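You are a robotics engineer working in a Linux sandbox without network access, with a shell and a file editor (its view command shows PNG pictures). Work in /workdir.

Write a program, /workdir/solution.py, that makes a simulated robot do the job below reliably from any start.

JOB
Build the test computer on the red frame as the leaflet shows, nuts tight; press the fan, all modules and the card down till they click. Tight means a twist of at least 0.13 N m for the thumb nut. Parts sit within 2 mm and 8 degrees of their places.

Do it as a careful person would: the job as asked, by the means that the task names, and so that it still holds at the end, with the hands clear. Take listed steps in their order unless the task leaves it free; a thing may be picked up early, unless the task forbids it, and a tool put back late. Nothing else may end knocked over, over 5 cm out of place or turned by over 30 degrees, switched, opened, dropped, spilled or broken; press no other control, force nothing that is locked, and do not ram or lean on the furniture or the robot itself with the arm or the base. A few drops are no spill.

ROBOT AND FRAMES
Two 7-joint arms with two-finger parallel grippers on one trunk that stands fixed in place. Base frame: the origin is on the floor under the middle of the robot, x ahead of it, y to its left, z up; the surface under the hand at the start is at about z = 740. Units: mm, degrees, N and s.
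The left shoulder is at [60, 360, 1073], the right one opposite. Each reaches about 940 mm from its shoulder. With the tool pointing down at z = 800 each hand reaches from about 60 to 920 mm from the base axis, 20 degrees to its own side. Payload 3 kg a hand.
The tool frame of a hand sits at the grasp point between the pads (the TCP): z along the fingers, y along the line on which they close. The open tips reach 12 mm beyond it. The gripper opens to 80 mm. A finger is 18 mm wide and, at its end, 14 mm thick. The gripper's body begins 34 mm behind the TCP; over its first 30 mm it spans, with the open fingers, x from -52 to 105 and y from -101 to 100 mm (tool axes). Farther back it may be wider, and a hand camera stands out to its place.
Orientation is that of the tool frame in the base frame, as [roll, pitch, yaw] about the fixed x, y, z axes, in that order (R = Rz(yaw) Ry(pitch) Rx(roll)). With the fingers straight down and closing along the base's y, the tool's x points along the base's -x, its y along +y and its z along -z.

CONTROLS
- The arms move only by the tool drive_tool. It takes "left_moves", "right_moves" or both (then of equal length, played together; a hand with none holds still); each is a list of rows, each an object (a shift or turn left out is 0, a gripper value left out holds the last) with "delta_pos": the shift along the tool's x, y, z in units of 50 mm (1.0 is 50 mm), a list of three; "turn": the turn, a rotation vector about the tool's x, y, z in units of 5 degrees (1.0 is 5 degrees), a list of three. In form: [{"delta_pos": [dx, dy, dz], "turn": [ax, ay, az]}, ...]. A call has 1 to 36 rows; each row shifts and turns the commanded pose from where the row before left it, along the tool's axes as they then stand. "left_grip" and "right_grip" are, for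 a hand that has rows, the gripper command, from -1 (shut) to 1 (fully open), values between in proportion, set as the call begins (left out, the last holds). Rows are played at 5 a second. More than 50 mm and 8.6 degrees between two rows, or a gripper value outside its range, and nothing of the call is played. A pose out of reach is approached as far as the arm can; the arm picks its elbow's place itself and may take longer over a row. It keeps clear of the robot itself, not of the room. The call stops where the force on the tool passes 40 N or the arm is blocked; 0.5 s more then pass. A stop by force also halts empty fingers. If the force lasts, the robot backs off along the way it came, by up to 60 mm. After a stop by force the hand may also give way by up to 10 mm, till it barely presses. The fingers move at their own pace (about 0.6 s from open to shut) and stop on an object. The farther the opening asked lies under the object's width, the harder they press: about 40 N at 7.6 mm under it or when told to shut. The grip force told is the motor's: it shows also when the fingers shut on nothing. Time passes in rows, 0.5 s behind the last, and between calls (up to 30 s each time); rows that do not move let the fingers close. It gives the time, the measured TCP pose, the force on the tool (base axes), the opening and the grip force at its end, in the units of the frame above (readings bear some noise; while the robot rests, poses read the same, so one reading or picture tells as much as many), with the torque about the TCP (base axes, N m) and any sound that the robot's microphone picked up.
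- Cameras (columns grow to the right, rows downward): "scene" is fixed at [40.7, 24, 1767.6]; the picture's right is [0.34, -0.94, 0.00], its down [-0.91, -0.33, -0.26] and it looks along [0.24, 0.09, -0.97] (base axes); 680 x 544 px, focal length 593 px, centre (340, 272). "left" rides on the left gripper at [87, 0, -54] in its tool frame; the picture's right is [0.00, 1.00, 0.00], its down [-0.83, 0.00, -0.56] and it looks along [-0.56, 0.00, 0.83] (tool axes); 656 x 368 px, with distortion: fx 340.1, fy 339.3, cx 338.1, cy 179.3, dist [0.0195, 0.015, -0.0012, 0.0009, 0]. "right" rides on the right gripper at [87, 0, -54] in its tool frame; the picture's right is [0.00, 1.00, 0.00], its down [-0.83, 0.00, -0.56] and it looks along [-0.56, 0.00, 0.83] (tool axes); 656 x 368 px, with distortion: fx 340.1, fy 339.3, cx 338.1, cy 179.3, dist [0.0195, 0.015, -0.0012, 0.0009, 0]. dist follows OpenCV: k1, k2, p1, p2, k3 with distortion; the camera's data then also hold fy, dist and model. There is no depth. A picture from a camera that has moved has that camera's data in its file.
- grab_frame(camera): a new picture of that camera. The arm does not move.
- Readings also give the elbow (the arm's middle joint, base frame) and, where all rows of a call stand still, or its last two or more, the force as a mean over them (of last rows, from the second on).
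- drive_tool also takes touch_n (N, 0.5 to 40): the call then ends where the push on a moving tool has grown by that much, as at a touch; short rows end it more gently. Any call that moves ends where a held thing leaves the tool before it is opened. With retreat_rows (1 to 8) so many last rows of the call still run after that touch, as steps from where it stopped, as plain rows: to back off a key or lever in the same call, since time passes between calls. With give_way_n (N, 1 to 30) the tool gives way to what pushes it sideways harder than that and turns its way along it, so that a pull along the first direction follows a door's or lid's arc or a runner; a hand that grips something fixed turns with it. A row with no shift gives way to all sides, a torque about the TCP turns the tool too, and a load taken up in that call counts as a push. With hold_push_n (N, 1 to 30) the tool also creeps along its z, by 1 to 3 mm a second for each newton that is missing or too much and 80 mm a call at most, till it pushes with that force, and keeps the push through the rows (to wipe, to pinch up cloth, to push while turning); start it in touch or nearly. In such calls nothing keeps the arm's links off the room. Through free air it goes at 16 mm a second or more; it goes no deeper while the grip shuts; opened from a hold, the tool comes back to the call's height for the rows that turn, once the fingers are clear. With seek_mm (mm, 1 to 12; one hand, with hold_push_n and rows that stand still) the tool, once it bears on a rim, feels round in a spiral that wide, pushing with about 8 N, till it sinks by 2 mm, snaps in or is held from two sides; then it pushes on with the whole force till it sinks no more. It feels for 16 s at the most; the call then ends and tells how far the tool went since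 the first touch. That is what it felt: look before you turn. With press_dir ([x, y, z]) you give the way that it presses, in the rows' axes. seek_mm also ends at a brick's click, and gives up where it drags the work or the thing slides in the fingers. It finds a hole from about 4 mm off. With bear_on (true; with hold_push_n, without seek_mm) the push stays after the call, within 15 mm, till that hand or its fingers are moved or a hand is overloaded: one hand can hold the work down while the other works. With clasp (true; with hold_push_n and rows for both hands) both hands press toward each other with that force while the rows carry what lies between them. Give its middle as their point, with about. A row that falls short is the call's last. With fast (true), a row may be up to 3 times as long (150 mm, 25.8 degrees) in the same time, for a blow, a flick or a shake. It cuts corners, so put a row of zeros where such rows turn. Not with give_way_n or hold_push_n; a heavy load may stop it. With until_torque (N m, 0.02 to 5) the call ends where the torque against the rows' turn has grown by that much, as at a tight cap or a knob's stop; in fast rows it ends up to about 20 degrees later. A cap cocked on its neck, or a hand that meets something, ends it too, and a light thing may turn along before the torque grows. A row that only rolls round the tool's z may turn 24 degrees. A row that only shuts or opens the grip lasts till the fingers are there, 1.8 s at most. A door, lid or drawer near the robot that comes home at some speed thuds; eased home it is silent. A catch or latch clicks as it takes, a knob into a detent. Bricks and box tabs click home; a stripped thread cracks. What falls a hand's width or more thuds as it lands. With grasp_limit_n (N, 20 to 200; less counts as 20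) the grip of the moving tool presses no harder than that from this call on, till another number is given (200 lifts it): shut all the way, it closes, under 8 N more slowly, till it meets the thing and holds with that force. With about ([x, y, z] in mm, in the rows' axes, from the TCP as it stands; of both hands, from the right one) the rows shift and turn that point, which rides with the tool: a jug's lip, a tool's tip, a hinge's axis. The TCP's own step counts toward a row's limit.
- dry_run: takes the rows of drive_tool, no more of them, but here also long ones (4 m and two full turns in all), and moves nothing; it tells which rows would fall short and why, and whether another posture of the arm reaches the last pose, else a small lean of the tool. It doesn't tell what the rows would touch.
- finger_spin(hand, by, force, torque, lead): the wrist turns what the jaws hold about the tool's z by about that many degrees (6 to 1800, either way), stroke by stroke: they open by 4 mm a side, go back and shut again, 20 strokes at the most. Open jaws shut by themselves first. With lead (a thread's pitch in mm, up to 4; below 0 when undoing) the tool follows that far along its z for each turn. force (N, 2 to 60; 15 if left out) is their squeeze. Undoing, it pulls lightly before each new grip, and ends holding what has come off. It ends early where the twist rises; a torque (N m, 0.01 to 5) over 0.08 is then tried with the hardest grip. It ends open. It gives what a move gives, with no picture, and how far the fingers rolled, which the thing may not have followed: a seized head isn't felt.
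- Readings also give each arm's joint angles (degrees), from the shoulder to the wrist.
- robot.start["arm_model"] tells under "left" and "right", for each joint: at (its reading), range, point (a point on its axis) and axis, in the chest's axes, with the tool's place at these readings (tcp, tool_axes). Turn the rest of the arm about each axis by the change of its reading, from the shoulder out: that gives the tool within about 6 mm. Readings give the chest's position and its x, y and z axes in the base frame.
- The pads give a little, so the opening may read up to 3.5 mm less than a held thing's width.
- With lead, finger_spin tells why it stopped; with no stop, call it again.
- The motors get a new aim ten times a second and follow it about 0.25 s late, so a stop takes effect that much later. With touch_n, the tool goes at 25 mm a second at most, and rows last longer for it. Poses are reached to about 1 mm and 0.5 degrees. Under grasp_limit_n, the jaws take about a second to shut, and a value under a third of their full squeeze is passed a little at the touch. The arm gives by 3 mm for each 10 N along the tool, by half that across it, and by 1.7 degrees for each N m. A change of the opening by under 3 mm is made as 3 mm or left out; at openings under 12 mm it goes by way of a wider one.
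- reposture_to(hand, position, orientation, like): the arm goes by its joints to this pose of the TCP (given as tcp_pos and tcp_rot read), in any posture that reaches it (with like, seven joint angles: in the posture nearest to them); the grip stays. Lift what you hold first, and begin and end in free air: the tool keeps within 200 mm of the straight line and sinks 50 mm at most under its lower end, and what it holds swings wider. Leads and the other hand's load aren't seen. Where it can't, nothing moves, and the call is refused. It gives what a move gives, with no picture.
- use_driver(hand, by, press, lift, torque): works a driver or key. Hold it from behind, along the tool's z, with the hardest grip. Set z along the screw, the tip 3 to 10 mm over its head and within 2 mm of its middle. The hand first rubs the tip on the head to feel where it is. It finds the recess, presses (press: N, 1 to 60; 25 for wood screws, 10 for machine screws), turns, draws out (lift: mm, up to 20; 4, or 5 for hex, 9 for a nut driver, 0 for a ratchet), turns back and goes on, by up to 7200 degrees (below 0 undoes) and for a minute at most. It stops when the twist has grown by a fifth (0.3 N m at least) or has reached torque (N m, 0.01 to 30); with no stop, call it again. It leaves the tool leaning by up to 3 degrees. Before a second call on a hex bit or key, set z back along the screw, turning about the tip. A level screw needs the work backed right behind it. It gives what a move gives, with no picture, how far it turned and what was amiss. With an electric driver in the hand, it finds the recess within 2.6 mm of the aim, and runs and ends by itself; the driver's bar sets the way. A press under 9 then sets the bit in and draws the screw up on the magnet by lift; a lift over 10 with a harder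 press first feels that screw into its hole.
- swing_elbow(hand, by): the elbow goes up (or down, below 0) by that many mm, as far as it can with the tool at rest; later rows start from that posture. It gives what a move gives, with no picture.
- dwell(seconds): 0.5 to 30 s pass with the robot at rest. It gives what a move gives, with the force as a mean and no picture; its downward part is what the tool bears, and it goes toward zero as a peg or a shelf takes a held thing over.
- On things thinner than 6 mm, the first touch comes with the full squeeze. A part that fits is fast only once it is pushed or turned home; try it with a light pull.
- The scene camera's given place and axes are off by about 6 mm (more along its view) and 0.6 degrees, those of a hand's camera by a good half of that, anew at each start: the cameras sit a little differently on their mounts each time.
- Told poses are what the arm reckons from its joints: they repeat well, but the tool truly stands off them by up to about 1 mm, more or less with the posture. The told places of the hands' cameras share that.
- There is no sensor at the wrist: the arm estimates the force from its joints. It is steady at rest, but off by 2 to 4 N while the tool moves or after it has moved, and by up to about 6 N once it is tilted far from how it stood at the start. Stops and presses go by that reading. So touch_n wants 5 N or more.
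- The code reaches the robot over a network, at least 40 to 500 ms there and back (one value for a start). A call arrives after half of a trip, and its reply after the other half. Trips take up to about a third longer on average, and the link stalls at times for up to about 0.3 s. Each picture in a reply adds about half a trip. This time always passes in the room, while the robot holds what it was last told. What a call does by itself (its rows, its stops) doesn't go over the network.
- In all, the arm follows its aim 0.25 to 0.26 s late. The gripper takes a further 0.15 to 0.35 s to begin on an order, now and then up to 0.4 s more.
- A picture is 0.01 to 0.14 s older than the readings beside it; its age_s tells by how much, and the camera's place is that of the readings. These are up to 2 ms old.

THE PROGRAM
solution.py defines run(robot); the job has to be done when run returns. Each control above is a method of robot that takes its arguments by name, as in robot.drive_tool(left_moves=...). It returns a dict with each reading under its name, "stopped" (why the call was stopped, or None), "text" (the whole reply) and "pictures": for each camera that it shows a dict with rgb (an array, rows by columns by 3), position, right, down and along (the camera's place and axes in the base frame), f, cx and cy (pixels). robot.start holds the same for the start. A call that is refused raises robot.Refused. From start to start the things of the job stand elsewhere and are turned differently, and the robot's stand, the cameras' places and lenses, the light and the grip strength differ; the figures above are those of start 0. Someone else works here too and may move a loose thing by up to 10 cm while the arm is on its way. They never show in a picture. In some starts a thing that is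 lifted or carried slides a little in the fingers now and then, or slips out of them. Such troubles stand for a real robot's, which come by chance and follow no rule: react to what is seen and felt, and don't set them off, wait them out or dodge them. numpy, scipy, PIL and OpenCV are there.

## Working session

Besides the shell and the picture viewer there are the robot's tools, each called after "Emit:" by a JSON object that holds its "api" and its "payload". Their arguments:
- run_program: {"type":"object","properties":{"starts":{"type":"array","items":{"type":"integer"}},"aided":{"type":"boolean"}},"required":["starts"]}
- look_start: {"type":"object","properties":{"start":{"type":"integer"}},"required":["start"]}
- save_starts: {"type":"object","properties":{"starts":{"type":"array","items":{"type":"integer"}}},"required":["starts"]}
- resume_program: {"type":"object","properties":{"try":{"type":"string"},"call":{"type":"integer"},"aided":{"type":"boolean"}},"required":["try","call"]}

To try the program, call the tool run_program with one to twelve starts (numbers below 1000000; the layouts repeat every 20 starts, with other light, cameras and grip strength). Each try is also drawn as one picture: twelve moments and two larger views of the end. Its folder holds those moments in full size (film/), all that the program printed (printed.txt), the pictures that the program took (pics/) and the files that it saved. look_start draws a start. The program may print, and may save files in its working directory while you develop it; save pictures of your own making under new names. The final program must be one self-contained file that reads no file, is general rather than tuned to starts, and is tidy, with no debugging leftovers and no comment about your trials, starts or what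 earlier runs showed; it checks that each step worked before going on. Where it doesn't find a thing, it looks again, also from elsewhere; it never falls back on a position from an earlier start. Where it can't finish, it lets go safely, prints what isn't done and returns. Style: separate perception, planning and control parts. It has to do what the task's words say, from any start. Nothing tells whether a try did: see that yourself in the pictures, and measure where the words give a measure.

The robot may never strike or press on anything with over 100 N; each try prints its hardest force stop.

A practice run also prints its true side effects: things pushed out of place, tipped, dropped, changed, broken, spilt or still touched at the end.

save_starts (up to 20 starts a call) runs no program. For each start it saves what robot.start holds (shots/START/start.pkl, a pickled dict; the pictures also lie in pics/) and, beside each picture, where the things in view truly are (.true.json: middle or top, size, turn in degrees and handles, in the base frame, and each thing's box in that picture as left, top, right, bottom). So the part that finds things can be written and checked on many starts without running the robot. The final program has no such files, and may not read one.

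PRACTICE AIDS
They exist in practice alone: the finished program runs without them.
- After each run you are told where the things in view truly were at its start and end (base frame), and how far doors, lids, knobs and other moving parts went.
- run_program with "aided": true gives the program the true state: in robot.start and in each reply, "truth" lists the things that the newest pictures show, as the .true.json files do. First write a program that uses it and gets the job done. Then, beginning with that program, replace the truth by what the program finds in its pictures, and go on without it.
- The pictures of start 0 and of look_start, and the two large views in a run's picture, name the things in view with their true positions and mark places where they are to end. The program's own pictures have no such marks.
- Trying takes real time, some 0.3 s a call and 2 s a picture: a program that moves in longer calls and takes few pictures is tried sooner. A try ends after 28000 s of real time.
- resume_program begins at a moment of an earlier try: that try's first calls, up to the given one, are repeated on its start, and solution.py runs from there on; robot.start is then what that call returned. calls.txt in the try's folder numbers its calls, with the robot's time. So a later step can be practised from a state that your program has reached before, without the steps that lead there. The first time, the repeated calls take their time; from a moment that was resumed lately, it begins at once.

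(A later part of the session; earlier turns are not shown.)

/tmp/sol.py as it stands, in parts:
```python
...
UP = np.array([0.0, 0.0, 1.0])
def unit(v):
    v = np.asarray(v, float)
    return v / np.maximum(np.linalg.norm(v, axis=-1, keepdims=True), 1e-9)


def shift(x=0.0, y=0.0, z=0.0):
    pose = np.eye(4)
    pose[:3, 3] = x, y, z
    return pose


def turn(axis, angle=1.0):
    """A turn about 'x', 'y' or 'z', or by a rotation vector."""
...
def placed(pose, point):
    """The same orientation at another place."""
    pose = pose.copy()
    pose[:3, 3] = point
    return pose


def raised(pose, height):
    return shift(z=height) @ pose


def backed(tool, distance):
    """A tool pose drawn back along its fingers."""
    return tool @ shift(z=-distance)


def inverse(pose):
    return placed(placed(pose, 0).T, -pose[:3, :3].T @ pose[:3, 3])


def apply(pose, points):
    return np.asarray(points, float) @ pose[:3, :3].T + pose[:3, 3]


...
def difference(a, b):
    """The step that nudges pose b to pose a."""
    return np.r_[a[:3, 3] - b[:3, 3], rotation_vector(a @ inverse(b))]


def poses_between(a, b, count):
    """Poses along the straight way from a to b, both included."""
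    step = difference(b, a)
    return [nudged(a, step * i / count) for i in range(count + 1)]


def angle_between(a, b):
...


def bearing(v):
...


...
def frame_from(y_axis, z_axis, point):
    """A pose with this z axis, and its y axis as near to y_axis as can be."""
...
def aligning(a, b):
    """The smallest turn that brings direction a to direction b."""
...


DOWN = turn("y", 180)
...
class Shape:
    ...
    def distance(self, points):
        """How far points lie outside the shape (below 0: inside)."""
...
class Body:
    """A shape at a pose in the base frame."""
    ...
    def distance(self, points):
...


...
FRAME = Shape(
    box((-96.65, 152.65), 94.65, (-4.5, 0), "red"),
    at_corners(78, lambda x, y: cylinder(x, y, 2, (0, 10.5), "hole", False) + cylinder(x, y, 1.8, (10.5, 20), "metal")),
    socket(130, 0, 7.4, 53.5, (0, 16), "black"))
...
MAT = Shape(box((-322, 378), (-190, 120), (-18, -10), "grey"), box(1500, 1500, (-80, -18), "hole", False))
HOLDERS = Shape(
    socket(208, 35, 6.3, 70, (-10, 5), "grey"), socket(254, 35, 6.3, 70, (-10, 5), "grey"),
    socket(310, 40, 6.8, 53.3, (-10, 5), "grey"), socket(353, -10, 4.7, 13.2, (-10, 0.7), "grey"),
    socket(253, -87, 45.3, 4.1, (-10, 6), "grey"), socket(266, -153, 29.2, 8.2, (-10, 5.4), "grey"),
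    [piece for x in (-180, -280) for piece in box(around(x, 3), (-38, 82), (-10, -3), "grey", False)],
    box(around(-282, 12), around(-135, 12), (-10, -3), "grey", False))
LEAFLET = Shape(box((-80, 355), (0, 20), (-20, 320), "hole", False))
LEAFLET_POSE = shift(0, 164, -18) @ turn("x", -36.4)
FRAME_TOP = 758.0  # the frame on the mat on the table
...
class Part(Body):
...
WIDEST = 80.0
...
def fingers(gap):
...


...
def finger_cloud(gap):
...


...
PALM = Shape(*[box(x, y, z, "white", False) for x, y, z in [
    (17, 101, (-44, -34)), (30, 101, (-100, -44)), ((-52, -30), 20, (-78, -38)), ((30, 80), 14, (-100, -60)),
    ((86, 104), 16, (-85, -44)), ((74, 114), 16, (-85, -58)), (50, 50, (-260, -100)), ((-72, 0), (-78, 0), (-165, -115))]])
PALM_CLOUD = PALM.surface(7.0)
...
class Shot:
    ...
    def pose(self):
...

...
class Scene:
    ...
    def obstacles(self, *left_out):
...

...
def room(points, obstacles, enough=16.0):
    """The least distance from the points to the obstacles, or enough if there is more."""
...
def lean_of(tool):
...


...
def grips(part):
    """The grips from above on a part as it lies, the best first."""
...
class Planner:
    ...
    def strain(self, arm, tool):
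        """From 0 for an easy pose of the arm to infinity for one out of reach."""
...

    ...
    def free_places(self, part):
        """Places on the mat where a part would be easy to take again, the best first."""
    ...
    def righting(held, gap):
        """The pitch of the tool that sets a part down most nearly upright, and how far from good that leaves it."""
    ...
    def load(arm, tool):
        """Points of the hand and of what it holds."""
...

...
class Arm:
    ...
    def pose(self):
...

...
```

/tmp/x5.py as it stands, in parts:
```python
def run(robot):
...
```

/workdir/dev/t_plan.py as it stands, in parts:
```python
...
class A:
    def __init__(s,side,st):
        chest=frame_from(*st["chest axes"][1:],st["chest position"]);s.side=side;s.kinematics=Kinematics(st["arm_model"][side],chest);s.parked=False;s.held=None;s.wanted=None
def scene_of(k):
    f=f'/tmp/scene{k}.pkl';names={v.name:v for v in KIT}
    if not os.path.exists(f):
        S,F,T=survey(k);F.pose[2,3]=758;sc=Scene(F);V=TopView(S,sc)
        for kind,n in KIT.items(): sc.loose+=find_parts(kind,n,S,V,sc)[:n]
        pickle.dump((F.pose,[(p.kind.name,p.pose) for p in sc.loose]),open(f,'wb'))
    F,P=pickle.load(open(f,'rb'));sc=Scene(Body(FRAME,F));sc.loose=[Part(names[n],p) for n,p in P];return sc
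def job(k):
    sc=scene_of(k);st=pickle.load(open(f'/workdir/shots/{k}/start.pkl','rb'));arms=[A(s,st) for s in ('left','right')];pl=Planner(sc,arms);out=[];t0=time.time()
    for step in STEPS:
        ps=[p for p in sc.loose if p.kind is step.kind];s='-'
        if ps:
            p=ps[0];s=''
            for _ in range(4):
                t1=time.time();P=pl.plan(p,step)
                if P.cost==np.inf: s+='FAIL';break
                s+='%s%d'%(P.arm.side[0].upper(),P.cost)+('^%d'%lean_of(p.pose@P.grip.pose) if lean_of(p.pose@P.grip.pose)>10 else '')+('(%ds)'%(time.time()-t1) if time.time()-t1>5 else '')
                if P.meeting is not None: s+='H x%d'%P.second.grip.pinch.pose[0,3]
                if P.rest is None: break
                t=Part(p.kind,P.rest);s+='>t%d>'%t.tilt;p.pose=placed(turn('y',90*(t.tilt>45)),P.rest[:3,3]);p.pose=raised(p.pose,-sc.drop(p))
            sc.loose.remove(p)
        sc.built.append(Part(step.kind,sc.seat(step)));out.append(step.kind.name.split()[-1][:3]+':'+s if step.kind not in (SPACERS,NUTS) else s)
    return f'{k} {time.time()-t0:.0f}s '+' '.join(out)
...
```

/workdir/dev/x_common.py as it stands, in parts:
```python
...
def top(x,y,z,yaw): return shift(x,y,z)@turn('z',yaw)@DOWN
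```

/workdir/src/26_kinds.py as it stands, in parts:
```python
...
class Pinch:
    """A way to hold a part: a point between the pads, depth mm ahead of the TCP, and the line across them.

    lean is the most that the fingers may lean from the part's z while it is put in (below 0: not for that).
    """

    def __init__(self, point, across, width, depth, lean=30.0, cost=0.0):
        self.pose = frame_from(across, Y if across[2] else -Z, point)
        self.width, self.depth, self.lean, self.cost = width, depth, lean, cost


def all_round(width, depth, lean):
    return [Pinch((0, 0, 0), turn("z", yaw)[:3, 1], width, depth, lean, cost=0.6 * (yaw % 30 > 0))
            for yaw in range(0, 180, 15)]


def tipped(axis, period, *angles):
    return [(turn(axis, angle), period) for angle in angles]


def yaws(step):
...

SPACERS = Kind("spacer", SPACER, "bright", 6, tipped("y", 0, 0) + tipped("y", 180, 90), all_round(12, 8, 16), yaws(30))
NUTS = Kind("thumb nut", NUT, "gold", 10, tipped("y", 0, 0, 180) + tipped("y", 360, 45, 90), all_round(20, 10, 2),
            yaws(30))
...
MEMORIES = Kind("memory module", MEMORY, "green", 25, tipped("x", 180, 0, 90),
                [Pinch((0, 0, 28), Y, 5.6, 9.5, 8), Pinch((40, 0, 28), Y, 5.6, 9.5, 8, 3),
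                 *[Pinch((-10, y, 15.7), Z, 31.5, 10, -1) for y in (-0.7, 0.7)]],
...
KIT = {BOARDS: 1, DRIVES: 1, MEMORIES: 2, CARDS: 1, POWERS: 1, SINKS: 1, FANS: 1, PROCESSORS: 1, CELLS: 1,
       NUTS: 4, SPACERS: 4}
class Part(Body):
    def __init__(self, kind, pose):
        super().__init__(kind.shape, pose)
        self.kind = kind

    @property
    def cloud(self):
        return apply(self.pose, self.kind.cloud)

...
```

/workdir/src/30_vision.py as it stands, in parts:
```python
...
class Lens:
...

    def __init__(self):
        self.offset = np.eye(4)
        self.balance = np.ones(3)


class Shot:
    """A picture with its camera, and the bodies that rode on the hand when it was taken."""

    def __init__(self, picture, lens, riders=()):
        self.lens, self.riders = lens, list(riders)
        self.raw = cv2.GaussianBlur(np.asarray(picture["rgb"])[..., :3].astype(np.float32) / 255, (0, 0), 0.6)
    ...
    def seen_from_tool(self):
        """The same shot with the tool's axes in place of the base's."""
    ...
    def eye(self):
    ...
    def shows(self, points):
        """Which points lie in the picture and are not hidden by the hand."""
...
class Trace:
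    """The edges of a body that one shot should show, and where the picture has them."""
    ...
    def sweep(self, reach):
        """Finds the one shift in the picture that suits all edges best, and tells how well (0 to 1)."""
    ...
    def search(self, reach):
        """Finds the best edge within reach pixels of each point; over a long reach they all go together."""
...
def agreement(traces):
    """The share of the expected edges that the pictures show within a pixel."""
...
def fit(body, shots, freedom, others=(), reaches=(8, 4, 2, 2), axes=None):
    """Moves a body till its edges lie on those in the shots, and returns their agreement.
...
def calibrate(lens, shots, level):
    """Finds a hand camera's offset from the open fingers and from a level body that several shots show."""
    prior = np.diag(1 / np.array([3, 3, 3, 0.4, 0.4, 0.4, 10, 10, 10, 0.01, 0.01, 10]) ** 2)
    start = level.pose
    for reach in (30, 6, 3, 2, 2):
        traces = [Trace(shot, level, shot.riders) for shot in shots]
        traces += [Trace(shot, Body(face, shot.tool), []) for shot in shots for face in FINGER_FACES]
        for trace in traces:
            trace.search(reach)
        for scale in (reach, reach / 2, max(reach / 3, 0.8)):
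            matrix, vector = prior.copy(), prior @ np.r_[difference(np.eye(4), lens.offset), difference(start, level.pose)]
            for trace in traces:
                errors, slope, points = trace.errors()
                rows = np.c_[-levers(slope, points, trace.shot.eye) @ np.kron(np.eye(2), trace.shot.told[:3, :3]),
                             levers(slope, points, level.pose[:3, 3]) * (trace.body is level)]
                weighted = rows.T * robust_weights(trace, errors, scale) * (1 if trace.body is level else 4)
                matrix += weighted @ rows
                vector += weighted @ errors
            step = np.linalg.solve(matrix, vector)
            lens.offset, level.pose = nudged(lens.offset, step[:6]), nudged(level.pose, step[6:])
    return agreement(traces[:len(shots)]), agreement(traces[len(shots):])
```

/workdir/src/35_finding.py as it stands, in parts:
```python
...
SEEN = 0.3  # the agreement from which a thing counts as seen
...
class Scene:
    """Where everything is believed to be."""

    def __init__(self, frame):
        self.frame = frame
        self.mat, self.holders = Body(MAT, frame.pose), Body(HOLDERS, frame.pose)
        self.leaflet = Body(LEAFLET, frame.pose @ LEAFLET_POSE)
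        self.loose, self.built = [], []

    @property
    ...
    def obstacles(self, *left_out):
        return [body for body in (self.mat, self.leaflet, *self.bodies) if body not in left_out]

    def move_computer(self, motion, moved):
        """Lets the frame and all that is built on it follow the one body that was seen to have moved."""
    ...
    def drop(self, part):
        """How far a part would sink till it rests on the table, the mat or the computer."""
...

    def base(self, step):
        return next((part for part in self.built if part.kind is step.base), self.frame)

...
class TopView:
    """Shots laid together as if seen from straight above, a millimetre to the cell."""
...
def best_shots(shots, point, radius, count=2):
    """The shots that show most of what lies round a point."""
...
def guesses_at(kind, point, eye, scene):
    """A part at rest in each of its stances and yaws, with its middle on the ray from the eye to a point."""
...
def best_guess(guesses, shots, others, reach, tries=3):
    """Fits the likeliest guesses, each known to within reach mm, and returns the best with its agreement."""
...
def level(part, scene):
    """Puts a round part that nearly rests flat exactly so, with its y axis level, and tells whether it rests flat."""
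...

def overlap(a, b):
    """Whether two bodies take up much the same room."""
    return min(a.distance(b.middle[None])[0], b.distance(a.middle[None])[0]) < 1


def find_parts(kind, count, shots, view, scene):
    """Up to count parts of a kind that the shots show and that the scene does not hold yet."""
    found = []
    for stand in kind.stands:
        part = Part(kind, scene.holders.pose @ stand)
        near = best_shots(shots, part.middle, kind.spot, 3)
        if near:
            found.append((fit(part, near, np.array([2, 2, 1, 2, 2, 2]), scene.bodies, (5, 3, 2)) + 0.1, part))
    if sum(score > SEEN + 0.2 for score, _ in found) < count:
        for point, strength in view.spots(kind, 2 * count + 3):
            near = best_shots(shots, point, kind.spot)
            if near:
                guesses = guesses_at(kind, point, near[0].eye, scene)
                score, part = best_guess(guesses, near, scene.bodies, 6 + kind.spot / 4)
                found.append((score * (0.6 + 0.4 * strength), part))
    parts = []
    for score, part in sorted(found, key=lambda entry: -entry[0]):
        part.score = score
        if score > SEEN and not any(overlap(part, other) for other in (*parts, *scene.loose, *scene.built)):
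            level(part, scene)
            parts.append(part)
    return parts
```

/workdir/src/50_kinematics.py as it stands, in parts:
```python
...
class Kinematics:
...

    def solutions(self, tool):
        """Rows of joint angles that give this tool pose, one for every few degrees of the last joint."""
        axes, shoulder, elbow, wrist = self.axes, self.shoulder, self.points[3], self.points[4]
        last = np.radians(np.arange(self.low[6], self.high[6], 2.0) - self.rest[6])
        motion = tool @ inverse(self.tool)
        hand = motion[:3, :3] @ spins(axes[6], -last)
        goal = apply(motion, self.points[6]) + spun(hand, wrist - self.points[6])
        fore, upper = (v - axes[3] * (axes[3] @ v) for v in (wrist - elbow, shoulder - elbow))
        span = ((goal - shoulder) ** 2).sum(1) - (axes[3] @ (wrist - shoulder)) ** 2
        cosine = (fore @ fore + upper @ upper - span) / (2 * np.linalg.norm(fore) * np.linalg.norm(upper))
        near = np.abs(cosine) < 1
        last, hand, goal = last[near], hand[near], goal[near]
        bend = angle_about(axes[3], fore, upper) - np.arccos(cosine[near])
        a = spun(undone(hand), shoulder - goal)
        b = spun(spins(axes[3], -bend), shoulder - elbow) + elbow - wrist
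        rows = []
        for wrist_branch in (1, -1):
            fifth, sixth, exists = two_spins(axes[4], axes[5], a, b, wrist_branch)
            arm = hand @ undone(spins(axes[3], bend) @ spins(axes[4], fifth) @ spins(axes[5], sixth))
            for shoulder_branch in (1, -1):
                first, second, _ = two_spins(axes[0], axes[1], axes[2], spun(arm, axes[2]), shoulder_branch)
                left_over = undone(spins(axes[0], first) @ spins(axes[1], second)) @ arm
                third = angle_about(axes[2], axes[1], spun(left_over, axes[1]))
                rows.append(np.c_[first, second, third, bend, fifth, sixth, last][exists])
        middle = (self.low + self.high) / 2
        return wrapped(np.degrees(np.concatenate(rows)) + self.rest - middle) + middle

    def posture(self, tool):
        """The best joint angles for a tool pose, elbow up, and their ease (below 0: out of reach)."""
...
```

```bash
cd /workdir && cat > /tmp/p2.py <<'E'
from t_plan import *
k=int(sys.argv[1]);sc=scene_of(k);st=pickle.load(open(f'/workdir/shots/{k}/start.pkl','rb'));arms=[A(s,st) for s in ('left','right')];pl=Planner(sc,arms)
def who(tool,gap,obs):
    r=[]
    for b in obs:
        f=room(apply(tool,finger_cloud(round(gap))),[b]);p=room(apply(tool,PALM_CLOUD),[b])
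        if f<.3 or p<.6: r.append('%s %.1f %.1f'%(getattr(getattr(b,'kind',None),'name','fix'),f,p))
    return r
for p in sc.loose:
    if p.kind.round and p.tilt>20 and p.tilt<170:
        print(p.kind.name,'tilt %.0f'%p.tilt,p.pose[:3,3],apply(inverse(sc.mat.pose),p.pose[:3,3]),p.pose[:3,2],len(pl.free_places(p)));n=0
        for g in grips(p):
            t=p.pose@g.pose
            if abs(t[2,1])<0.15:
                c,pitch=pl.righting(Part(p.kind,inverse(g.pose)),g.openings[1])
                if c<12 and n<int(sys.argv[2]): n+=1;print('  lean %.0f camz %.1f cost %.1f right %.1f %s'%(lean_of(t),t[2,0],g.cost,c,pitch),'strain',[round(pl.strain(a,t),1) for a in arms],who(t,g.openings[1],sc.obstacles(p)))
E
dev/py /tmp/p2.py 9 12;dev/py /tmp/p2.py 7 12
```

```text
thumb nut tilt 45 [419.38 174.28 750.6 ] [ -45.1  -206.98   -7.39] [-0.69 -0.16  0.71] 5
  lean 0 camz 0.0 cost 0.0 right 3.5 -30.0 strain [0.0, 0.0] []
  lean 0 camz -0.0 cost 0.0 right 0.0 45.0 strain [0.0, 0.0] []
  lean 7 camz 0.1 cost 0.1 right 0.9 45.0 strain [0.0, 0.0] []
  lean 7 camz 0.1 cost 0.1 right 0.9 -30.0 strain [0.0, 0.0] []
  lean 7 camz -0.1 cost 0.1 right 0.0 37.5 strain [0.0, 0.0] []
  lean 15 camz 0.3 cost 0.4 right 3.5 45.0 strain [0.0, 0.0] []
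  lean 15 camz 0.3 cost 0.4 right 0.0 -30.0 strain [0.0, 0.0] []
  lean 15 camz -0.3 cost 0.4 right 0.0 30.0 strain [0.0, 0.0] []
  lean 0 camz 0.0 cost 0.6 right 3.5 -30.0 strain [0.0, 0.0] []
  lean 0 camz -0.0 cost 0.6 right 0.0 45.0 strain [0.0, 0.0] []
  lean 7 camz 0.1 cost 0.7 right 0.9 45.0 strain [0.0, 0.0] []
  lean 7 camz 0.1 cost 0.7 right 0.9 -30.0 strain [0.0, 0.0] []
spacer tilt 90 [427.57  66.61 745.99] [  62.57 -198.88  -12.  ] [0.8 0.6 0. ] 5
  lean 45 camz 0.7 cost 3.8 right 5.5 -26.25 strain [0.0, 0.0] ['fix -3.7 -3.3', 'spacer 16.0 -2.6']
  lean 45 camz -0.7 cost 3.8 right 5.5 26.25 strain [0.0, 0.0] ['fix -3.7 -29.3', 'fix 16.0 -1.8', 'spacer 16.0 -0.7']
  lean 37 camz -0.6 cost 4.0 right 5.5 33.75 strain [0.0, 0.0] ['fix -3.8 -11.6', 'fix 16.0 -2.0']
  lean 45 camz 0.7 cost 4.4 right 5.5 -26.25 strain [0.0, 0.0] ['fix -3.9 -3.2', 'spacer 16.0 -1.7']
  lean 45 camz -0.7 cost 4.4 right 5.5 26.25 strain [0.0, 0.0] ['fix -3.9 -27.8', 'fix 16.0 -0.4', 'spacer 16.0 -0.7']
  lean 45 camz 0.7 cost 5.0 right 5.5 -26.25 strain [0.0, 0.0] ['fix -3.4 -1.7', 'spacer 16.0 -1.7']
  lean 45 camz -0.7 cost 5.0 right 3.5 30.0 strain [0.0, 0.0] ['fix -3.4 -26.3', 'fix 16.0 -1.9', 'spacer 16.0 -0.3']
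  lean 45 camz 0.7 cost 5.6 right 5.5 -26.25 strain [0.0, 0.0] ['fix -3.1 -0.2', 'spacer 16.0 -1.7']
  lean 45 camz -0.7 cost 5.6 right 3.5 30.0 strain [0.0, 0.0] ['fix -3.1 -24.8', 'fix 16.0 -2.0']
thumb nut tilt 90 [568.17 -17.43 750.01] [ 94.25 142.75  -8.  ] [0.98 0.22 0.  ] 5
  lean 30 camz -0.5 cost 1.4 right 3.5 45.0 strain [0.0, 0.0] ['fix 9.1 -10.0']
  lean 30 camz -0.5 cost 2.0 right 3.5 45.0 strain [0.0, 0.0] ['fix 9.9 -10.0']
  lean 37 camz -0.6 cost 2.2 right 0.9 45.0 strain [0.0, 0.0] ['fix 2.9 -10.5', 'fix 5.5 -10.0']
  lean 30 camz -0.5 cost 2.6 right 3.5 45.0 strain [0.0, 0.0] ['fix 10.8 -10.0']
  lean 37 camz -0.6 cost 2.8 right 0.9 45.0 strain [0.0, 0.0] ['fix 4.4 -9.0', 'fix 6.4 -10.0']
  lean 45 camz 0.7 cost 3.2 right 3.5 -30.0 strain [0.0, 0.0] ['fix -0.0 -10.0']
  lean 45 camz -0.7 cost 3.2 right 0.0 45.0 strain [0.0, 0.0] ['fix 2.2 -25.4', 'fix -0.0 -10.0']
  lean 30 camz -0.5 cost 3.2 right 3.5 45.0 strain [0.0, 0.0] ['fix 11.7 -10.0']
  lean 37 camz -0.6 cost 3.4 right 0.9 45.0 strain [0.0, 0.0] ['fix 5.9 -7.5', 'fix 7.3 -10.0']
  lean 45 camz 0.7 cost 3.8 right 3.5 -30.0 strain [0.0, 0.0] ['fix 0.9 -10.0']
  lean 45 camz -0.7 cost 3.8 right 0.0 45.0 strain [0.0, 0.0] ['fix 3.7 -23.9', 'fix 0.9 -10.0']
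  lean 37 camz -0.6 cost 4.0 right 0.9 45.0 strain [0.0, 0.0] ['fix 7.4 -6.0', 'fix 8.2 -10.0']
```

```bash
cd /workdir && python3 - <<'E'
def sub(p,a,b,n=1):
    s=open(p).read();assert a in s,(p,a);open(p,'w').write(s.replace(a,b) if n==0 else s.replace(a,b,n))
K='src/26_kinds.py'
sub(K,'all_round(12, 8, 16)','all_round(12, 8, 25)');sub(K,'all_round(20, 10, 2)','all_round(20, 10, 25)')
sub(K,'Y, 5.6, 9.5, 8), Pinch((40, 0, 28), Y, 5.6, 9.5, 8, 3)','Y, 5.6, 10, 8), Pinch((40, 0, 28), Y, 5.6, 10, 8, 3)')
sub(K,'''        self.kind = kind

    @property
    def cloud''','''        self.kind = kind
        self.score, self.shots = 1.0, []  # how sure it is that the part is there, and the near shots of it

    @property
    def cloud''')
V='src/30_vision.py'
sub(V,'np.array([3, 3, 3, 0.4, 0.4, 0.4, 10, 10, 10, 0.01, 0.01, 10]) ** 2)\n    start = level.pose','np.array([3, 3, 5, 0.4, 0.4, 0.4, 10, 10, 0.5, 0.01, 0.01, 10]) ** 2)\n    start = placed(level.pose, (*level.pose[:2, 3], FRAME_TOP))')
F='src/35_finding.py'
sub(F,'''    def __init__(self, frame):
        self.frame = frame
        self.mat, self.holders = Body(MAT, frame.pose), Body(HOLDERS, frame.pose)
        self.leaflet = Body(LEAFLET, frame.pose @ LEAFLET_POSE)
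        self.loose, self.built = [], []
''','''    def __init__(self):
        self.frame = self.mat = self.holders = self.leaflet = None
        self.loose, self.built = [], []
        self.missed = []  # parts that were not there at a closer look

    def lay_out(self, frame):
        self.frame = frame
        self.mat, self.holders = Body(MAT, frame.pose), Body(HOLDERS, frame.pose)
        self.leaflet = Body(LEAFLET, frame.pose @ LEAFLET_POSE)
''')
sub(F,'if body not in left_out]','if body not in (None, *left_out)]')
sub(F,'''    parts = []
    for score, part in sorted(found, key=lambda entry: -entry[0]):
        part.score = score
        if score > SEEN and not any(overlap(part, other) for other in (*parts, *scene.loose, *scene.built)):
''','''    for score, part in found:
        part.score = score * 0.6 ** sum(other.kind is kind and overlap(part, other) for other in scene.missed)
    parts = []
    for score, part in sorted(found, key=lambda entry: -entry[1].score):
        if score > SEEN and not any(overlap(part, other) for other in (*parts, *scene.loose, *scene.built)):
''')
sub(F,'''            parts.append(part)
    return parts''','''            parts.append(part)
    return parts[:count]''')
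M='src/50_kinematics.py'
sub(M,'''    def solutions(self, tool):''','''    def tool_at(self, angles):
        tool = self.tool
        for point, axis, angle in list(zip(self.points, self.axes, angles - self.rest))[::-1]:
            tool = shift(*point) @ turn(axis, angle) @ shift(*-point) @ tool
        return tool

    def solutions(self, tool):''')
sub('dev/t_find.py','sc=Scene(F)','sc=Scene();sc.lay_out(F)')
sub('dev/t_plan.py','sc=Scene(F)','sc=Scene();sc.lay_out(F)');sub('dev/t_plan.py','sc=Scene(Body(FRAME,F))','sc=Scene();sc.lay_out(Body(FRAME,F))')
sub('dev/t_plan.py','s.wanted=None',"s.pose=placed(DOWN,(400,0,1000));s.gap=80")
E
cat > src/38_tracking.py <<'E'
# ----------------------------------------------------------------------------
# Perception, third part: following things from near by
# ----------------------------------------------------------------------------

def seen_in(shot, body, others):
    trace = Trace(shot, body, [*others, *shot.riders])
    trace.search(2)
    return agreement([trace])


def spun_like(part, pose):
    """A round part's pose, turned about its axis to be as near to another pose as can be."""
    axis = part.pose[:3, 2] * (-1 if part.kind is SPACERS and part.pose[:3, 2] @ pose[:3, 2] < 0 else 1)
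    return frame_from(pose[:3, 1], axis, part.pose[:3, 3]) if abs(axis @ pose[:3, 1]) < 0.5 else part.pose


def relocate(part, shot, scene, anew=True):
    """Corrects a loose part's pose from a near shot and its earlier ones, and tells whether the shot shows it."""
    others, start, shots = [body for body in scene.bodies if body is not part], part.pose, [shot, *part.shots[:2]]
    if scene.in_holder(part):
        fit(part, shots, np.array([3, 3, 0.4, 3, 3, 3]), others, (12, 5, 3, 2))
    elif not anew:
        fit(part, shots, np.array([2, 2, 2, 4, 4, 4]), others, (5, 3, 2))
    else:
        score, guess = best_guess([part], shots, others, 10)
        if part.kind.round or score < SEEN + 0.15:
            rival = best_guess(guesses_at(part.kind, part.middle, shot.eye, scene), shots, others, 10, 4)
            guess = rival[1] if rival[0] > score + 0.03 else guess
        part.pose = guess.pose
    if level(part, scene):
        fit(part, shots, np.array([2, 2, 0.2, 0.1, 0.1, 6]), others, (4, 2, 2))
        level(part, scene)
    if part.kind.round:
        part.pose = spun_like(part, start)
    part.shots = shots
    return seen_in(shot, part, others) > SEEN


def pinched(pose, pinch):
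    """The pose, in the tool's axes, into which the closing fingers push a part."""
    point, across = apply(pose, pinch.pose[:3, 3]), pose[:3, :3] @ pinch.pose[:3, 1]
    return shift(point[0], 0, point[2]) @ aligning(across, Y * np.sign(across[1])) @ shift(*-point) @ pose


def refit_held(held, shot):
    """Corrects a held part's pose in the tool's axes, and tells whether the shot shows it."""
    shots, start = [shot.seen_from_tool()], held.pose
    if fit(held, shots, np.array([1.2, 0.3, 0.6, 0.5, 2.5, 0.5]), reaches=(6, 3, 2)) < 0.45:
        pivot = np.array([0, 0, 6.0])
        guesses = [Part(held.kind, shift(*pivot) @ turn("y", angle) @ shift(*-pivot) @ start) for angle in range(-40, 41, 8)]
        scores = [Trace(shots[0], guess, shots[0].riders).sweep(36) for guess in guesses]
        for i in np.argsort(scores)[-3:]:
            score = fit(guesses[i], shots, np.array([6, 0.3, 4, 0.5, 8, 0.5]), reaches=(36, 8, 4, 2))
            if score > seen_in(shots[0], held, []) + 0.08:
                held.pose = guesses[i].pose
    return seen_in(shots[0], held, []) > SEEN - 0.05


def refit_base(base, shots, scene):
    """Corrects the pose of the frame or of a part on it, and tells whether the last shot shows it."""
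    start = base.pose
    if seen_in(shots[-1], base, scene.bodies) < 0.55:
        others, best = [scene.holders, *scene.loose], (0, None)
        for reaches in ((12, 5, 3, 2), (40, 16, 8, 4, 2)):
            moved = Body(base.shape, start)
            score = fit(moved, shots[-1:], np.array([12, 12, 0.2, 0.1, 0.1, 4]), others, reaches)
            best = max(best, (score, moved.pose), key=lambda entry: entry[0])
        if best[0] > seen_in(shots[-1], base, others) + 0.1:
            base.pose, shots = best[1], shots[-1:]
            scene.move_computer(base.pose @ inverse(start), base)
    start = base.pose
    fit(base, shots, np.array([1.5, 1.5, 0.4, 0.1, 0.1, 0.7]), scene.bodies, (6, 3, 2))
    scene.move_computer(base.pose @ inverse(start), base)
    return seen_in(shots[-1], base, scene.bodies) > SEEN


def height_over_seat(kind, seat, shot, scene):
    """How high a part that was put in stands over its seat, or None if the shot does not show it there."""
    part = Part(kind, seat)
    score = fit(part, [shot], np.array([0.4, 0.4, 3, 1.5, 1.5, 1.5]), scene.bodies, (10, 4, 2))
    return float(part.middle[2] - Part(kind, seat).middle[2]) if score > SEEN - 0.05 else None


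def take_stock(shots, scene, held):
    """Brings the loose parts up to date: those that the shots no longer show go, and missing ones are sought."""
    for part in list(scene.loose):
        near = [shot for shot in best_shots(shots, part.middle, part.kind.spot) if shot.shows(part.cloud).mean() > 0.9]
        if near and fit(part, near, np.array([2, 2, 1, 2, 2, 3]), scene.bodies, (5, 3, 2)) < SEEN:
            scene.loose.remove(part)
        level(part, scene)
    view = TopView(shots, scene)
    for kind, count in KIT.items():
        missing = count - sum(part.kind is kind for part in (*scene.loose, *scene.built, *held))
        if missing > 0:
            scene.loose += find_parts(kind, missing, shots, view, scene)
E
python3 - <<'E'
def sub(p,a,b,n=1):
    s=open(p).read();assert a in s,(p,a);open(p,'w').write(s.replace(a,b) if n==0 else s.replace(a,b,n))
sub('/workdir/src/35_finding.py','''    def base(self, step):''','''    def in_holder(self, part):
        return any(np.linalg.norm(difference(part.pose, self.holders.pose @ stand)) < 8 for stand in part.kind.stands)

    def base(self, step):''')
E
cat > src/55_planning.py <<'E'
# ----------------------------------------------------------------------------
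# Planning, second part: room for the hand, and ways through the air
# ----------------------------------------------------------------------------

CARRYING_HEIGHT = FRAME_TOP + 110  # of the lowest point of the hand and its load
HOVER = 50.0


def room(points, obstacles, enough=16.0):
    """The least distance from the points to the obstacles, or enough if there is more."""
    for body in obstacles:
        local = apply(inverse(body.pose), points)
        near = ((local > body.shape.bounds[0] - enough) & (local < body.shape.bounds[1] + enough)).all(1)
        if near.any():
            enough = min(enough, body.shape.distance(local[near]).min())
    return enough


def hand_room(tool, gap, obstacles):
    """The room that a hand has, with twice as much asked for the palm as for the fingers."""
    return min(room(apply(tool, finger_cloud(round(gap))), obstacles), room(apply(tool, PALM_CLOUD), obstacles) / 2)


def hand_bodies(tool, gap):
    return [Body(PALM, tool), Body(fingers(round(gap)), tool)]


def lean_of(tool):
    return angle_between(tool[:3, 2], -UP)


class Navigator:
    """Knows where the arms can go."""

    def __init__(self, scene, arms):
        self.scene, self.arms, self.strains = scene, arms, {}

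    def strain(self, arm, tool):
        """From 0 for an easy pose of the arm to infinity for one out of reach."""
        key = arm.side, np.round(tool, 2).tobytes()
        if key not in self.strains:
            ease = arm.kinematics.posture(tool)[1]
            far = max(np.linalg.norm((tool[:3, 3] - arm.kinematics.shoulder)[:2]) - 620, 0) / 120
            self.strains[key] = np.inf if ease < 5 else max(16 - ease, 0) * 0.25 + far
        return self.strains[key]

    def viewpoint(self, arm, target, distance, pitch=34, yaw=0):
        """A tool pose from which the hand's camera looks at a target, as near to that pitch and yaw as can be."""
        changes = itertools.product(range(-40, 41, 10), range(-180, 180, 15))
        for lean, twist in sorted(changes, key=lambda change: 2 * abs(change[0]) + abs(change[1])):
            tool = turn("z", yaw + twist) @ turn("y", pitch + lean) @ DOWN
            camera = tool @ arm.mount
            tool = placed(tool, target - camera[:3, 2] * distance - camera[:3, 3])
            if self.strain(arm, tool) < 3 and room(self.load(arm, tool), self.scene.obstacles()) > 15:
                return tool
        return None

    @staticmethod
    def load(arm, tool):
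        """Points of the hand and of what it holds."""
        clouds = [finger_cloud(round(arm.gap)), PALM_CLOUD] + ([arm.held.cloud] if arm.held else [])
        return apply(tool, np.concatenate(clouds))

    def free(self, arm, tools, least):
        obstacles = self.scene.obstacles()
        obstacles += [body for other in self.arms if other is not arm for body in hand_bodies(other.pose, other.gap)]
        return all(room(self.load(arm, tool), obstacles) > least for tool in tools)

    def clear(self, arm, start, goal):
        """Whether the straight way between two poses is free."""
        return self.free(arm, poses_between(start, goal, int(np.linalg.norm(difference(goal, start)) / 20) + 1)[1:], 6)

    def straight(self, arm, goal):
        """Whether a pose is near enough to be gone to in a straight line."""
        angles = arm.kinematics.posture(goal)[0]
        return angles is not None and np.abs(angles - arm.angles).max() < 30 and self.clear(arm, arm.pose, goal)

    def perch(self, arm, tool):
        """A pose at the carrying height, from which the way down to this one is straight and free."""
        height = max(CARRYING_HEIGHT - self.load(arm, tool)[:, 2].min(), 0)
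        outward = unit((tool[:3, 3] - arm.kinematics.shoulder) * (1, 1, 0))
        for out in (0, 25, -25, 50, -50, 80, -80):
            perch = shift(*out * outward + height * UP) @ tool
            if self.strain(arm, perch) < np.inf and (out == 0 or self.clear(arm, tool, perch)):
                return perch
        return raised(tool, height)

    def routes(self, arm, goal):
        """Lists of poses by which the arm's joints can swing it to a goal, the shortest first."""
        shoulder = arm.kinematics.shoulder
        stations = [shift(*shoulder) @ turn("z", bearing(point - shoulder)) @ shift(430, 0, -50) @ DOWN
                    for point in (goal[:3, 3], arm.pose[:3, 3])]
        for route in ([goal], [stations[0], goal], [stations[1], goal], [*stations[::-1], goal]):
            angles = [arm.angles] + [arm.kinematics.posture(tool)[0] for tool in route]
            if all(entry is not None for entry in angles) and self.free(arm, [
                    arm.kinematics.tool_at(between) for first, second in zip(angles, angles[1:])
                    for between in np.linspace(first, second, 16)[1:-1]], 15):
                yield route
E
cat > src/56_grasping.py <<'E'
# ----------------------------------------------------------------------------
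# Planning, third part: how a part gets from where it lies to its seat
# ----------------------------------------------------------------------------

class Grip:
    """A pinch with the tool's pose in the part's axes."""

    def __init__(self, pinch, pose, cost):
        self.pinch, self.pose, self.cost = pinch, pose, cost
        self.openings = [min(max(pinch.width + spare, 13), WIDEST) for spare in (13, 6)]
        self.release = min(max(pinch.width + 2.5, 12.5), WIDEST)


def grips(part):
    """The grips from above on a part as it lies, the best first."""
    found, twists = [], [turn("y", tilt) @ turn("z", flip) for tilt in np.arange(-180, 180, 7.5) for flip in (0, 180)]
    for pinch, twist in itertools.product(part.kind.pinches, twists):
        tool = backed(part.pose @ pinch.pose @ twist, pinch.depth)
        if tool[2, 2] < -0.67 and abs(tool[2, 1]) < 0.45:
            lean, upward = lean_of(tool), unit(UP - tool[:3, 1] * tool[2, 1])
            for lift in np.arange(0, 1.6 + lean / 9, 1.5):
                pose = inverse(part.pose) @ shift(*lift * upward) @ tool
                found.append(Grip(pinch, pose, pinch.cost + 0.4 * lift + (lean / 25) ** 2 + 4 * tool[2, 1] ** 2))
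    return sorted(found, key=lambda grip: grip.cost)


def righting(kind, grip):
    """The cost and the tool's pitch for setting a part down as upright as can be, or else on its side.

    A round part may be let go while it still leans, as it then tips upright by itself.
    """
    best, hand = (np.inf, None), np.r_[finger_cloud(round(grip.openings[1])), PALM_CLOUD + (0, 0, 3)]
    for pitch in np.arange(-45, 48, 3.75):
        tool = turn("y", pitch) @ DOWN
        part = Part(kind, tool @ inverse(grip.pose))
        tilt = part.tilt
        cost = min((tilt / 8) ** 2, ON_ITS_SIDE + ((tilt - 90) / 8) ** 2 if kind.round else np.inf)
        if cost < best[0] and min(tilt, abs(tilt - 90)) < (21 if kind.round else 8):
            if apply(tool, hand)[:, 2].min() > part.cloud[:, 2].min() + 0.5:
                best = cost, pitch
    return best


def ways_down(part):
    """The grips with which a part can be set down, each with the cost and the tool's pitch for that."""
    options = [(*righting(part.kind, grip), grip) for grip in grips(part)
               if abs((part.pose @ grip.pose)[2, 1]) < 0.15 or 20 > part.tilt or part.tilt > 160]
    return sorted((option for option in options if option[0] < np.inf), key=lambda option: option[0] + option[2].cost)


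ON_ITS_SIDE = 12  # the cost of leaving a part so that it still has to be righted


class Plan:
    """Who takes a part with which grip and opening, and where it is to go.

    It goes to its seat, or else to a pose on the mat (rest), or else to a pose in the air (meeting), where the
    other hand goes on by a second plan.
    """

    def __init__(self, cost, arm=None, grip=None, opening=None, rest=None, meeting=None, second=None):
        self.cost, self.arm, self.grip, self.opening = cost, arm, grip, opening
        self.rest, self.meeting, self.second = rest, meeting, second


class Planner:
    def __init__(self, navigator):
        self.scene, self.arms, self.strain = navigator.scene, navigator.arms, navigator.strain
        self.failed = []  # tool poses from which a part could not be taken

    @staticmethod
    def crowding(tool, gap, obstacles, least=0.3):
        """From 0 for a hand with room to infinity for one that would touch something."""
        free = hand_room(tool, gap, obstacles)
        return np.inf if free < least else 0.8 * max(2 - free, 0) + 0.1 * max(6 - free, 0)

    def taking(self, arm, part, grip, obstacles=None):
        """The cost of taking a part, and the opening to come with."""
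        tool, obstacles = part.pose @ grip.pose, obstacles or self.scene.obstacles(part)
        cost = grip.cost + self.strain(arm, tool) + 0.7 * arm.parked
        cost += 3 * sum(np.linalg.norm(difference(tool, other)) < 20 for other in self.failed)
        if cost < np.inf:
            cost += 0.5 * self.strain(arm, backed(tool, HOVER))
        if cost < np.inf and hand_room(tool, grip.openings[1], [part]) > 0.3:
            crowding, opening = min((self.crowding(tool, opening, obstacles) + extra, opening)
                                    for opening, extra in zip(grip.openings, (0, 0.8)))
            if crowding < np.inf and all(hand_room(backed(tool, back), opening, obstacles) > 1 for back in (25, HOVER)):
                return cost + crowding, opening
        return np.inf, None

    def seating(self, arm, grip, step, start=None, part=None):
        """The cost of putting a part in its seat, and the turn in which it goes there."""
        seat, options = self.scene.seat(step), []
        for alike in step.kind.alike:
            tool = seat @ alike @ grip.pose
            lean = angle_between(tool[:3, 2], -seat[:3, 2])
            if lean <= grip.pinch.lean:
                twist = 0 if start is None else np.linalg.norm(difference(tool, start)[3:]) / 200
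                options.append(((lean / 12) ** 2 + twist, alike, tool))
        best = np.inf, None
        for cost, alike, tool in sorted(options, key=lambda option: option[0]):
            if cost < best[0]:
                cost += self.strain(arm, tool)
            if cost < best[0] - 0.2:
                cost += self.crowding(tool, grip.pinch.width - 1, self.scene.obstacles(part), -0.5)
            if cost < best[0] - 0.2 and self.strain(arm, raised(tool, HOVER)) < np.inf:
                best = cost, alike
        if step.fastening == "screw":
            return best[0] + sum(self.strain(arm, seat @ shift(z=15) @ yaw @ DOWN) for yaw in yaws(180)[:1]), best[1]
        return best

    def plan(self, part, step):
        """The best way to get a part into its seat, or a step nearer to it."""
        best = self.direct(part, step)
        if best.cost > 12:
            other = self.hand_over(part, step) if part.kind.thin else self.set_down(part, step)
            best = min(best, other, key=lambda plan: plan.cost)
        return best

    def direct(self, part, step):
        best = Plan(np.inf)
        for grip in grips(part):
            if grip.cost >= best.cost - 0.5:
                break
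            if min(lean_of(alike @ grip.pose) for alike in part.kind.alike) <= grip.pinch.lean:
                for arm in self.arms:
                    cost, opening = self.taking(arm, part, grip)
                    if cost < best.cost - 0.2:
                        cost += self.seating(arm, grip, step, part.pose @ grip.pose, part)[0]
                        best = min(best, Plan(cost, arm, grip, opening), key=lambda plan: plan.cost)
        return best

    def free_places(self, part):
        """Places on the mat with room for a part, the best first."""
        points = apply(self.scene.mat.pose, [(x, y, -10) for x in range(-300, 361, 15) for y in range(-170, 101, 15)])
        obstacles = self.scene.obstacles(part, self.scene.mat)
        free = np.min([body.distance(points + (0, 0, z)) for body in obstacles for z in (8, 30)], 0) - part.shape.radius
        edge = np.min([points[:, :2] - points[:, :2].min(0), points[:, :2].max(0) - points[:, :2]], (0, 2))
        reach = np.array([np.linalg.norm((points - arm.kinematics.shoulder)[:, :2], axis=1) for arm in self.arms])
        usable = (free > 14) & (edge + 8 > part.shape.radius) & ((reach > 340) & (reach < 680)).any(0)
        order = np.argsort(np.linalg.norm(points - part.middle, axis=1) / 15 - np.minimum(free, 50))
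        places = []
        for point in points[order][usable[order]]:
            if len(places) < 8 and all(np.linalg.norm(point - other) > 50 for other in places):
                places.append(point)
        return places

    def resting(self, arm, part, grip, pitch, places, sequel=lambda rest: 0):
        """The cost of setting a part down, with that of what is to follow, and its pose as it is let go."""
        best, obstacles = (np.inf, None), self.scene.obstacles(part)
        for rank, point in enumerate(places):
            for yaw in yaws(30):
                rest = Part(part.kind, yaw @ turn("y", pitch) @ DOWN @ inverse(grip.pose))
                rest.pose = shift(*point - (*rest.middle[:2], rest.cloud[:, 2].min())) @ rest.pose
                tool = rest.pose @ grip.pose
                cost = 0.3 * rank + self.strain(arm, tool)
                if cost < best[0] - 0.3:
                    cost += self.crowding(tool, grip.openings[1], obstacles) + self.strain(arm, raised(tool, HOVER))
                if cost < best[0] - 0.3:
                    best = min(best, (cost + sequel(rest), rest.pose), key=lambda entry: entry[0])
            if best[0] < 0.3 * rank + 3:
                break
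        return best

    def sequel(self, part, step):
        """A function that tells how hard it is to go on with a part once it has been set down in some pose."""
        upright, lying = Part(part.kind, np.eye(4)), Part(part.kind, turn("y", 90))
        tops = grips(upright)[:12]
        seatings = {arm: min(self.seating(arm, grip, step, part=part)[0] for grip in tops[:2]) for arm in self.arms}
        lifts = [grip for cost, _, grip in ways_down(lying) if cost < ON_ITS_SIDE] if part.kind.round else []

        def cost_after(rest):
            later = Part(part.kind, rest.pose)
            later.pose = settled(later, self.scene)
            for grip, arm in itertools.product(tops if later.tilt < 45 else lifts, self.arms):
                cost = self.taking(arm, later, grip, self.scene.obstacles(part))[0] - grip.cost
                cost += seatings[arm] if later.tilt < 45 else 0
                if cost < 8:
                    return cost / 2
            return np.inf

        return cost_after

    def set_down(self, part, step):
        """A way to put a part on the mat, where it is more upright or easier to reach."""
        best, places, sequel = Plan(np.inf), self.free_places(part), self.sequel(part, step)
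        for cost, pitch, grip in ways_down(part):
            if 6 + cost + grip.cost >= best.cost - 4:
                break
            for arm in self.arms:
                taking, opening = self.taking(arm, part, grip)
                if 6 + cost + taking < best.cost - 2:
                    more, rest = self.resting(arm, part, grip, pitch, places, sequel)
                    best = min(best, Plan(6 + cost + taking + more, arm, grip, opening, rest), key=lambda plan: plan.cost)
        return best

    def hand_over(self, part, step):
        """A way for one hand to lift a thin part and for the other to take it by its top."""
        best, seated = Plan(np.inf), Part(part.kind, self.scene.seat(step))
        lasts = [grip for grip in grips(seated) if lean_of(grip.pose) <= grip.pinch.lean and grip.cost < grip.pinch.cost + 0.4]
        for giver, taker in itertools.permutations(self.arms):
            seconds = [Plan(last.cost + cost, taker, last, last.openings[0])
                       for last in lasts for cost in self.seating(taker, last, step, part=part)[:1] if cost < np.inf]
            for grip in grips(part):
                if 8 + grip.cost >= best.cost - 1:
                    break
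                cost, opening = self.taking(giver, part, grip)
                for second in sorted(seconds, key=lambda plan: plan.cost):
                    if 8 + cost + second.cost < best.cost - 0.5 and self.apart(grip, second.grip):
                        more, meeting = self.meeting(giver, grip, taker, second.grip)
                        if 8 + cost + second.cost + more < best.cost:
                            best = Plan(8 + cost + second.cost + more, giver, grip, opening, meeting=meeting, second=second)
        return best

    @staticmethod
    def apart(first, second):
        """Whether two hands on one part keep clear of each other, also as the second comes and the first goes."""
        return all(hand_room(backed(second.pose, coming), second.openings[0],
                             hand_bodies(backed(first.pose, going), first.openings[1])) > 4
                   for coming, going in ((0, 0), (20, 0), (HOVER, 0), (0, 20), (0, HOVER)))

    def meeting(self, giver, first, taker, second):
        """The cost of the best pose in the air for a part that both hands hold, each leaning in from its own side."""
        a, b = first.pose[:3, 2], second.pose[:3, 2]
        across = unit(taker.kinematics.shoulder - giver.kinematics.shoulder)
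        middle = (giver.kinematics.shoulder + taker.kinematics.shoulder) / 2
        upright = frame_from(across, -UP, (0, 0, 0)) @ inverse(frame_from(a - b, a + b, first.pose[:3, 3]))
        best = np.inf, None
        for ahead, yaw, roll, pitch in itertools.product((400, 330), (0, -25, 25), (0, -18, 18), (0, -25, 25)):
            pose = shift(middle[0] + ahead, middle[1], CARRYING_HEIGHT + 50) @ turn([roll, pitch, yaw]) @ upright
            cost = (abs(yaw) + abs(roll) + abs(pitch)) / 60
            for (arm, grip), back in itertools.product(((giver, first), (taker, second)), (0, 2 * HOVER)):
                if cost < best[0]:
                    cost += 0.5 * self.strain(arm, backed(pose @ grip.pose, back))
            if cost < best[0] and min(hand_room(pose @ grip.pose, 20, self.scene.obstacles()) for grip in (first, second)) > 7:
                best = cost, pose
        return best
E
python3 - <<'E'
def sub(p,a,b,n=1):
    s=open(p).read();assert a in s,(p,a);open(p,'w').write(s.replace(a,b) if n==0 else s.replace(a,b,n))
sub('/workdir/src/56_grasping.py','''        if step.fastening == "screw":
            return best[0] + sum(self.strain(arm, seat @ shift(z=15) @ yaw @ DOWN) for yaw in yaws(180)[:1]), best[1]
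        return best
''','''        turning = self.strain(arm, seat @ shift(z=15) @ turn("z", 90) @ DOWN) if step.fastening == "screw" else 0
        return best[0] + turning, best[1]
''')
sub('/workdir/src/35_finding.py','''def overlap(a, b):''','''def settled(part, scene):
    """The pose into which a part falls that is let go nearly upright or nearly on its side."""
    axis = part.pose[:3, 2]
    if part.tilt < 45:
        pose = placed(aligning(axis, UP) @ part.pose, part.pose[:3, 3])
    else:
        pose = placed(turn("z", bearing(axis)) @ turn("y", 90), part.pose[:3, 3])
    return raised(pose, -scene.drop(Part(part.kind, pose)))


def overlap(a, b):''')
sub('/workdir/dev/t_plan.py','pl=Planner(sc,arms)','pl=Planner(Navigator(sc,arms))')
sub('/workdir/dev/t_plan.py',"p.pose=placed(turn('y',90*(t.tilt>45)),P.rest[:3,3]);p.pose=raised(p.pose,-sc.drop(p))","p.pose=settled(t,sc)")
E
time dev/py dev/t_plan.py 0 3 6 7 9 16
```

```text
0 48s R7^14 L0 R7^17(10s) R0 boa:L0 L6^22 L0 R2(15s) L0 pro:L8^24 cel:L2^30 sin:R2 fan:L1^14 mod:L2 mod:L3 dri:R0 car:L10H x14 mod:L0
3 49s R2(12s) R0 R0 L0 boa:L0 L2(15s) R0 L1 R0 pro:R4 cel:L3^30 sin:R1 fan:L1 mod:L2 mod:L3 dri:R0 car:L10H x14 mod:L0
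6 27s R1(7s) R0 L0 L0 boa:L0 L0 R0 L8^23 R3^37 pro:L1 cel:R3^22 sin:R0 fan:R1^15 mod:R2 mod:R3 dri:R0 car:R10H x14 mod:R0
7 51s R1(7s) L0 L1(6s) L0 boa:L0 R26^29(9s)>t105>L17^44>t14>L0 L0 L19(5s)>t89>L13^37>t7>R0 L1(7s) pro:R2 cel:L4^30 sin:R0 fan:L1 mod:R1 mod:R2 dri:R0 car:L10H x14 mod:L0
9 56s L1 L1(10s) L0 FAIL boa:- L2(18s) R5^37(8s) L0 L0 pro:L1 cel:R3^29 sin:L0 fan:R2^13 mod:L3 mod:R5 dri:R0 car:R11^16H x14 mod:L0
16 43s R6(8s) L0 L1 L0 boa:L0 R1(14s) L3^37 R2^31 R0 pro:R4 cel:L3^29 sin:R1 fan:L2 mod:L1 mod:L2 dri:R0 car:L0 mod:L0
real	2m22.918s
user	4m30.928s
sys	0m1.536s
```

```bash
cd /workdir && cat > dev/sub.py <<'E'
def sub(p,a,b,n=1):
    p=p if p.startswith('/') else __import__('glob').glob('/workdir/src/'+p+'*')[0] if p[0].isdigit() else '/workdir/'+p
    s=open(p).read();assert a in s,(p,a);open(p,'w').write(s.replace(a,b) if n==0 else s.replace(a,b,n))
def cut(p,a,b,new):
    p=p if p.startswith('/') else __import__('glob').glob('/workdir/src/'+p+'*')[0] if p[0].isdigit() else '/workdir/'+p
    s=open(p).read();i=s.index(a);j=s.index(b,i) if b else len(s);open(p,'w').write(s[:i]+new+s[j:])
E
dev/py - <<'E'
from sub import *
sub('26','''    lean is the most that the fingers may lean from the part's z while it is put in (below 0: not for that).
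    """

    def __init__(self, point, across, width, depth, lean=30.0, cost=0.0):''','''    lean is the most that the fingers may lean from the part's z while it is put in (below 0: not for that).
    leeway is how far along each of the part's axes the pads may lie off the point where they must.
    """

    def __init__(self, point, across, width, depth, lean=30.0, cost=0.0, leeway=(0, 0, 0)):''')
sub('26','self.width, self.depth, self.lean, self.cost = width, depth, lean, cost','self.width, self.depth, self.lean, self.cost, self.leeway = width, depth, lean, cost, leeway')
cut('26','def all_round','def tipped','''def all_round(width, depth, leeway):
    return [Pinch((0, 0, 0), turn("z", yaw)[:3, 1], width, depth, 25, 0.6 * (yaw % 30 > 0), (0, 0, leeway))
            for yaw in range(0, 180, 15)]


''')
sub('26','all_round(12, 8, 25), yaws(30))','\n               all_round(12, 8.5, 5) + [Pinch((0, 0, 0), Z, 12, 8.5, -1, 1, (5, 5, 0))], yaws(30))')
sub('26','180, 90), \n','180, 90),\n')
sub('26','all_round(20, 10, 25)','all_round(20, 10, 2)')
sub('56','''            for lift in np.arange(0, 1.6 + lean / 9, 1.5):''','''            leeway = np.linalg.norm(part.pose[2, :3] * pinch.leeway)
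            for lift in np.arange(0, 1.6 + max(lean / 9, leeway), 1.5):''')
E
cat > /tmp/p3.py <<'E'
from t_plan import *
import cProfile,pstats
cProfile.run('print(job(9))','/tmp/prof');pstats.Stats('/tmp/prof').sort_stats('cumtime').print_stats(22)
E
dev/py /tmp/p3.py | cut -c1-170 | grep -v '^$'
```

```text
9 77s L1 L1(14s) L0 L23(6s)>t90>L18^44>t18>L0 boa:- L2(23s) R5^37(10s) L0 L0 pro:L1 cel:R3^29 sin:L0 fan:R2^13 mod:L3 mod:R5 dri:R0 car:R11^16H x14 mod:L0
Sun Dec 27 23:56:42 2026    /tmp/prof
         44039294 function calls (44022612 primitive calls) in 76.839 seconds
   Ordered by: cumulative time
   List reduced from 260 to 22 due to restriction <22>
   ncalls  tottime  percall  cumtime  percall filename:lineno(function)
        1    0.000    0.000   76.839   76.839 {built-in method builtins.exec}
        1    0.001    0.001   76.839   76.839 <string>:1(<module>)
        1    0.001    0.001   76.839   76.839 /workdir/dev/t_plan.py:12(job)
       19    0.000    0.000   76.830    4.044 /tmp/sol.py:1373(plan)
       19    0.031    0.002   65.702    3.458 /tmp/sol.py:1381(direct)
     2567    0.048    0.000   57.742    0.022 /tmp/sol.py:1339(taking)
    11035    0.067    0.000   45.864    0.004 /tmp/sol.py:1180(hand_room)
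    22070   12.785    0.001   45.105    0.002 /tmp/sol.py:1170(room)
     5472    0.014    0.000   29.979    0.005 /tmp/sol.py:1333(crowding)
    13538    0.092    0.000   26.658    0.002 /tmp/sol.py:1199(strain)
     7103    0.288    0.000   26.392    0.004 /tmp/sol.py:1150(posture)
119778/103096    0.040    0.000   24.280    0.000 {built-in method builtins.min}
     6645    0.013    0.000   22.791    0.003 /tmp/sol.py:1347(<genexpr>)
     7103    1.527    0.000   21.022    0.003 /tmp/sol.py:1123(solutions)
  1194279   19.209    0.000   19.209    0.000 {method 'reduce' of 'numpy.ufunc' objects}
   356634    0.145    0.000   15.485    0.000 {method 'all' of 'numpy.ndarray' objects}
      736    0.076    0.000   14.906    0.020 /tmp/sol.py:1353(seating)
     1713    0.005    0.000   14.475    0.008 {built-in method builtins.all}
     4566    0.009    0.000   14.381    0.003 /tmp/sol.py:1349(<genexpr>)
   398203   10.149    0.000   10.218    0.000 /tmp/sol.py:59(apply)
```

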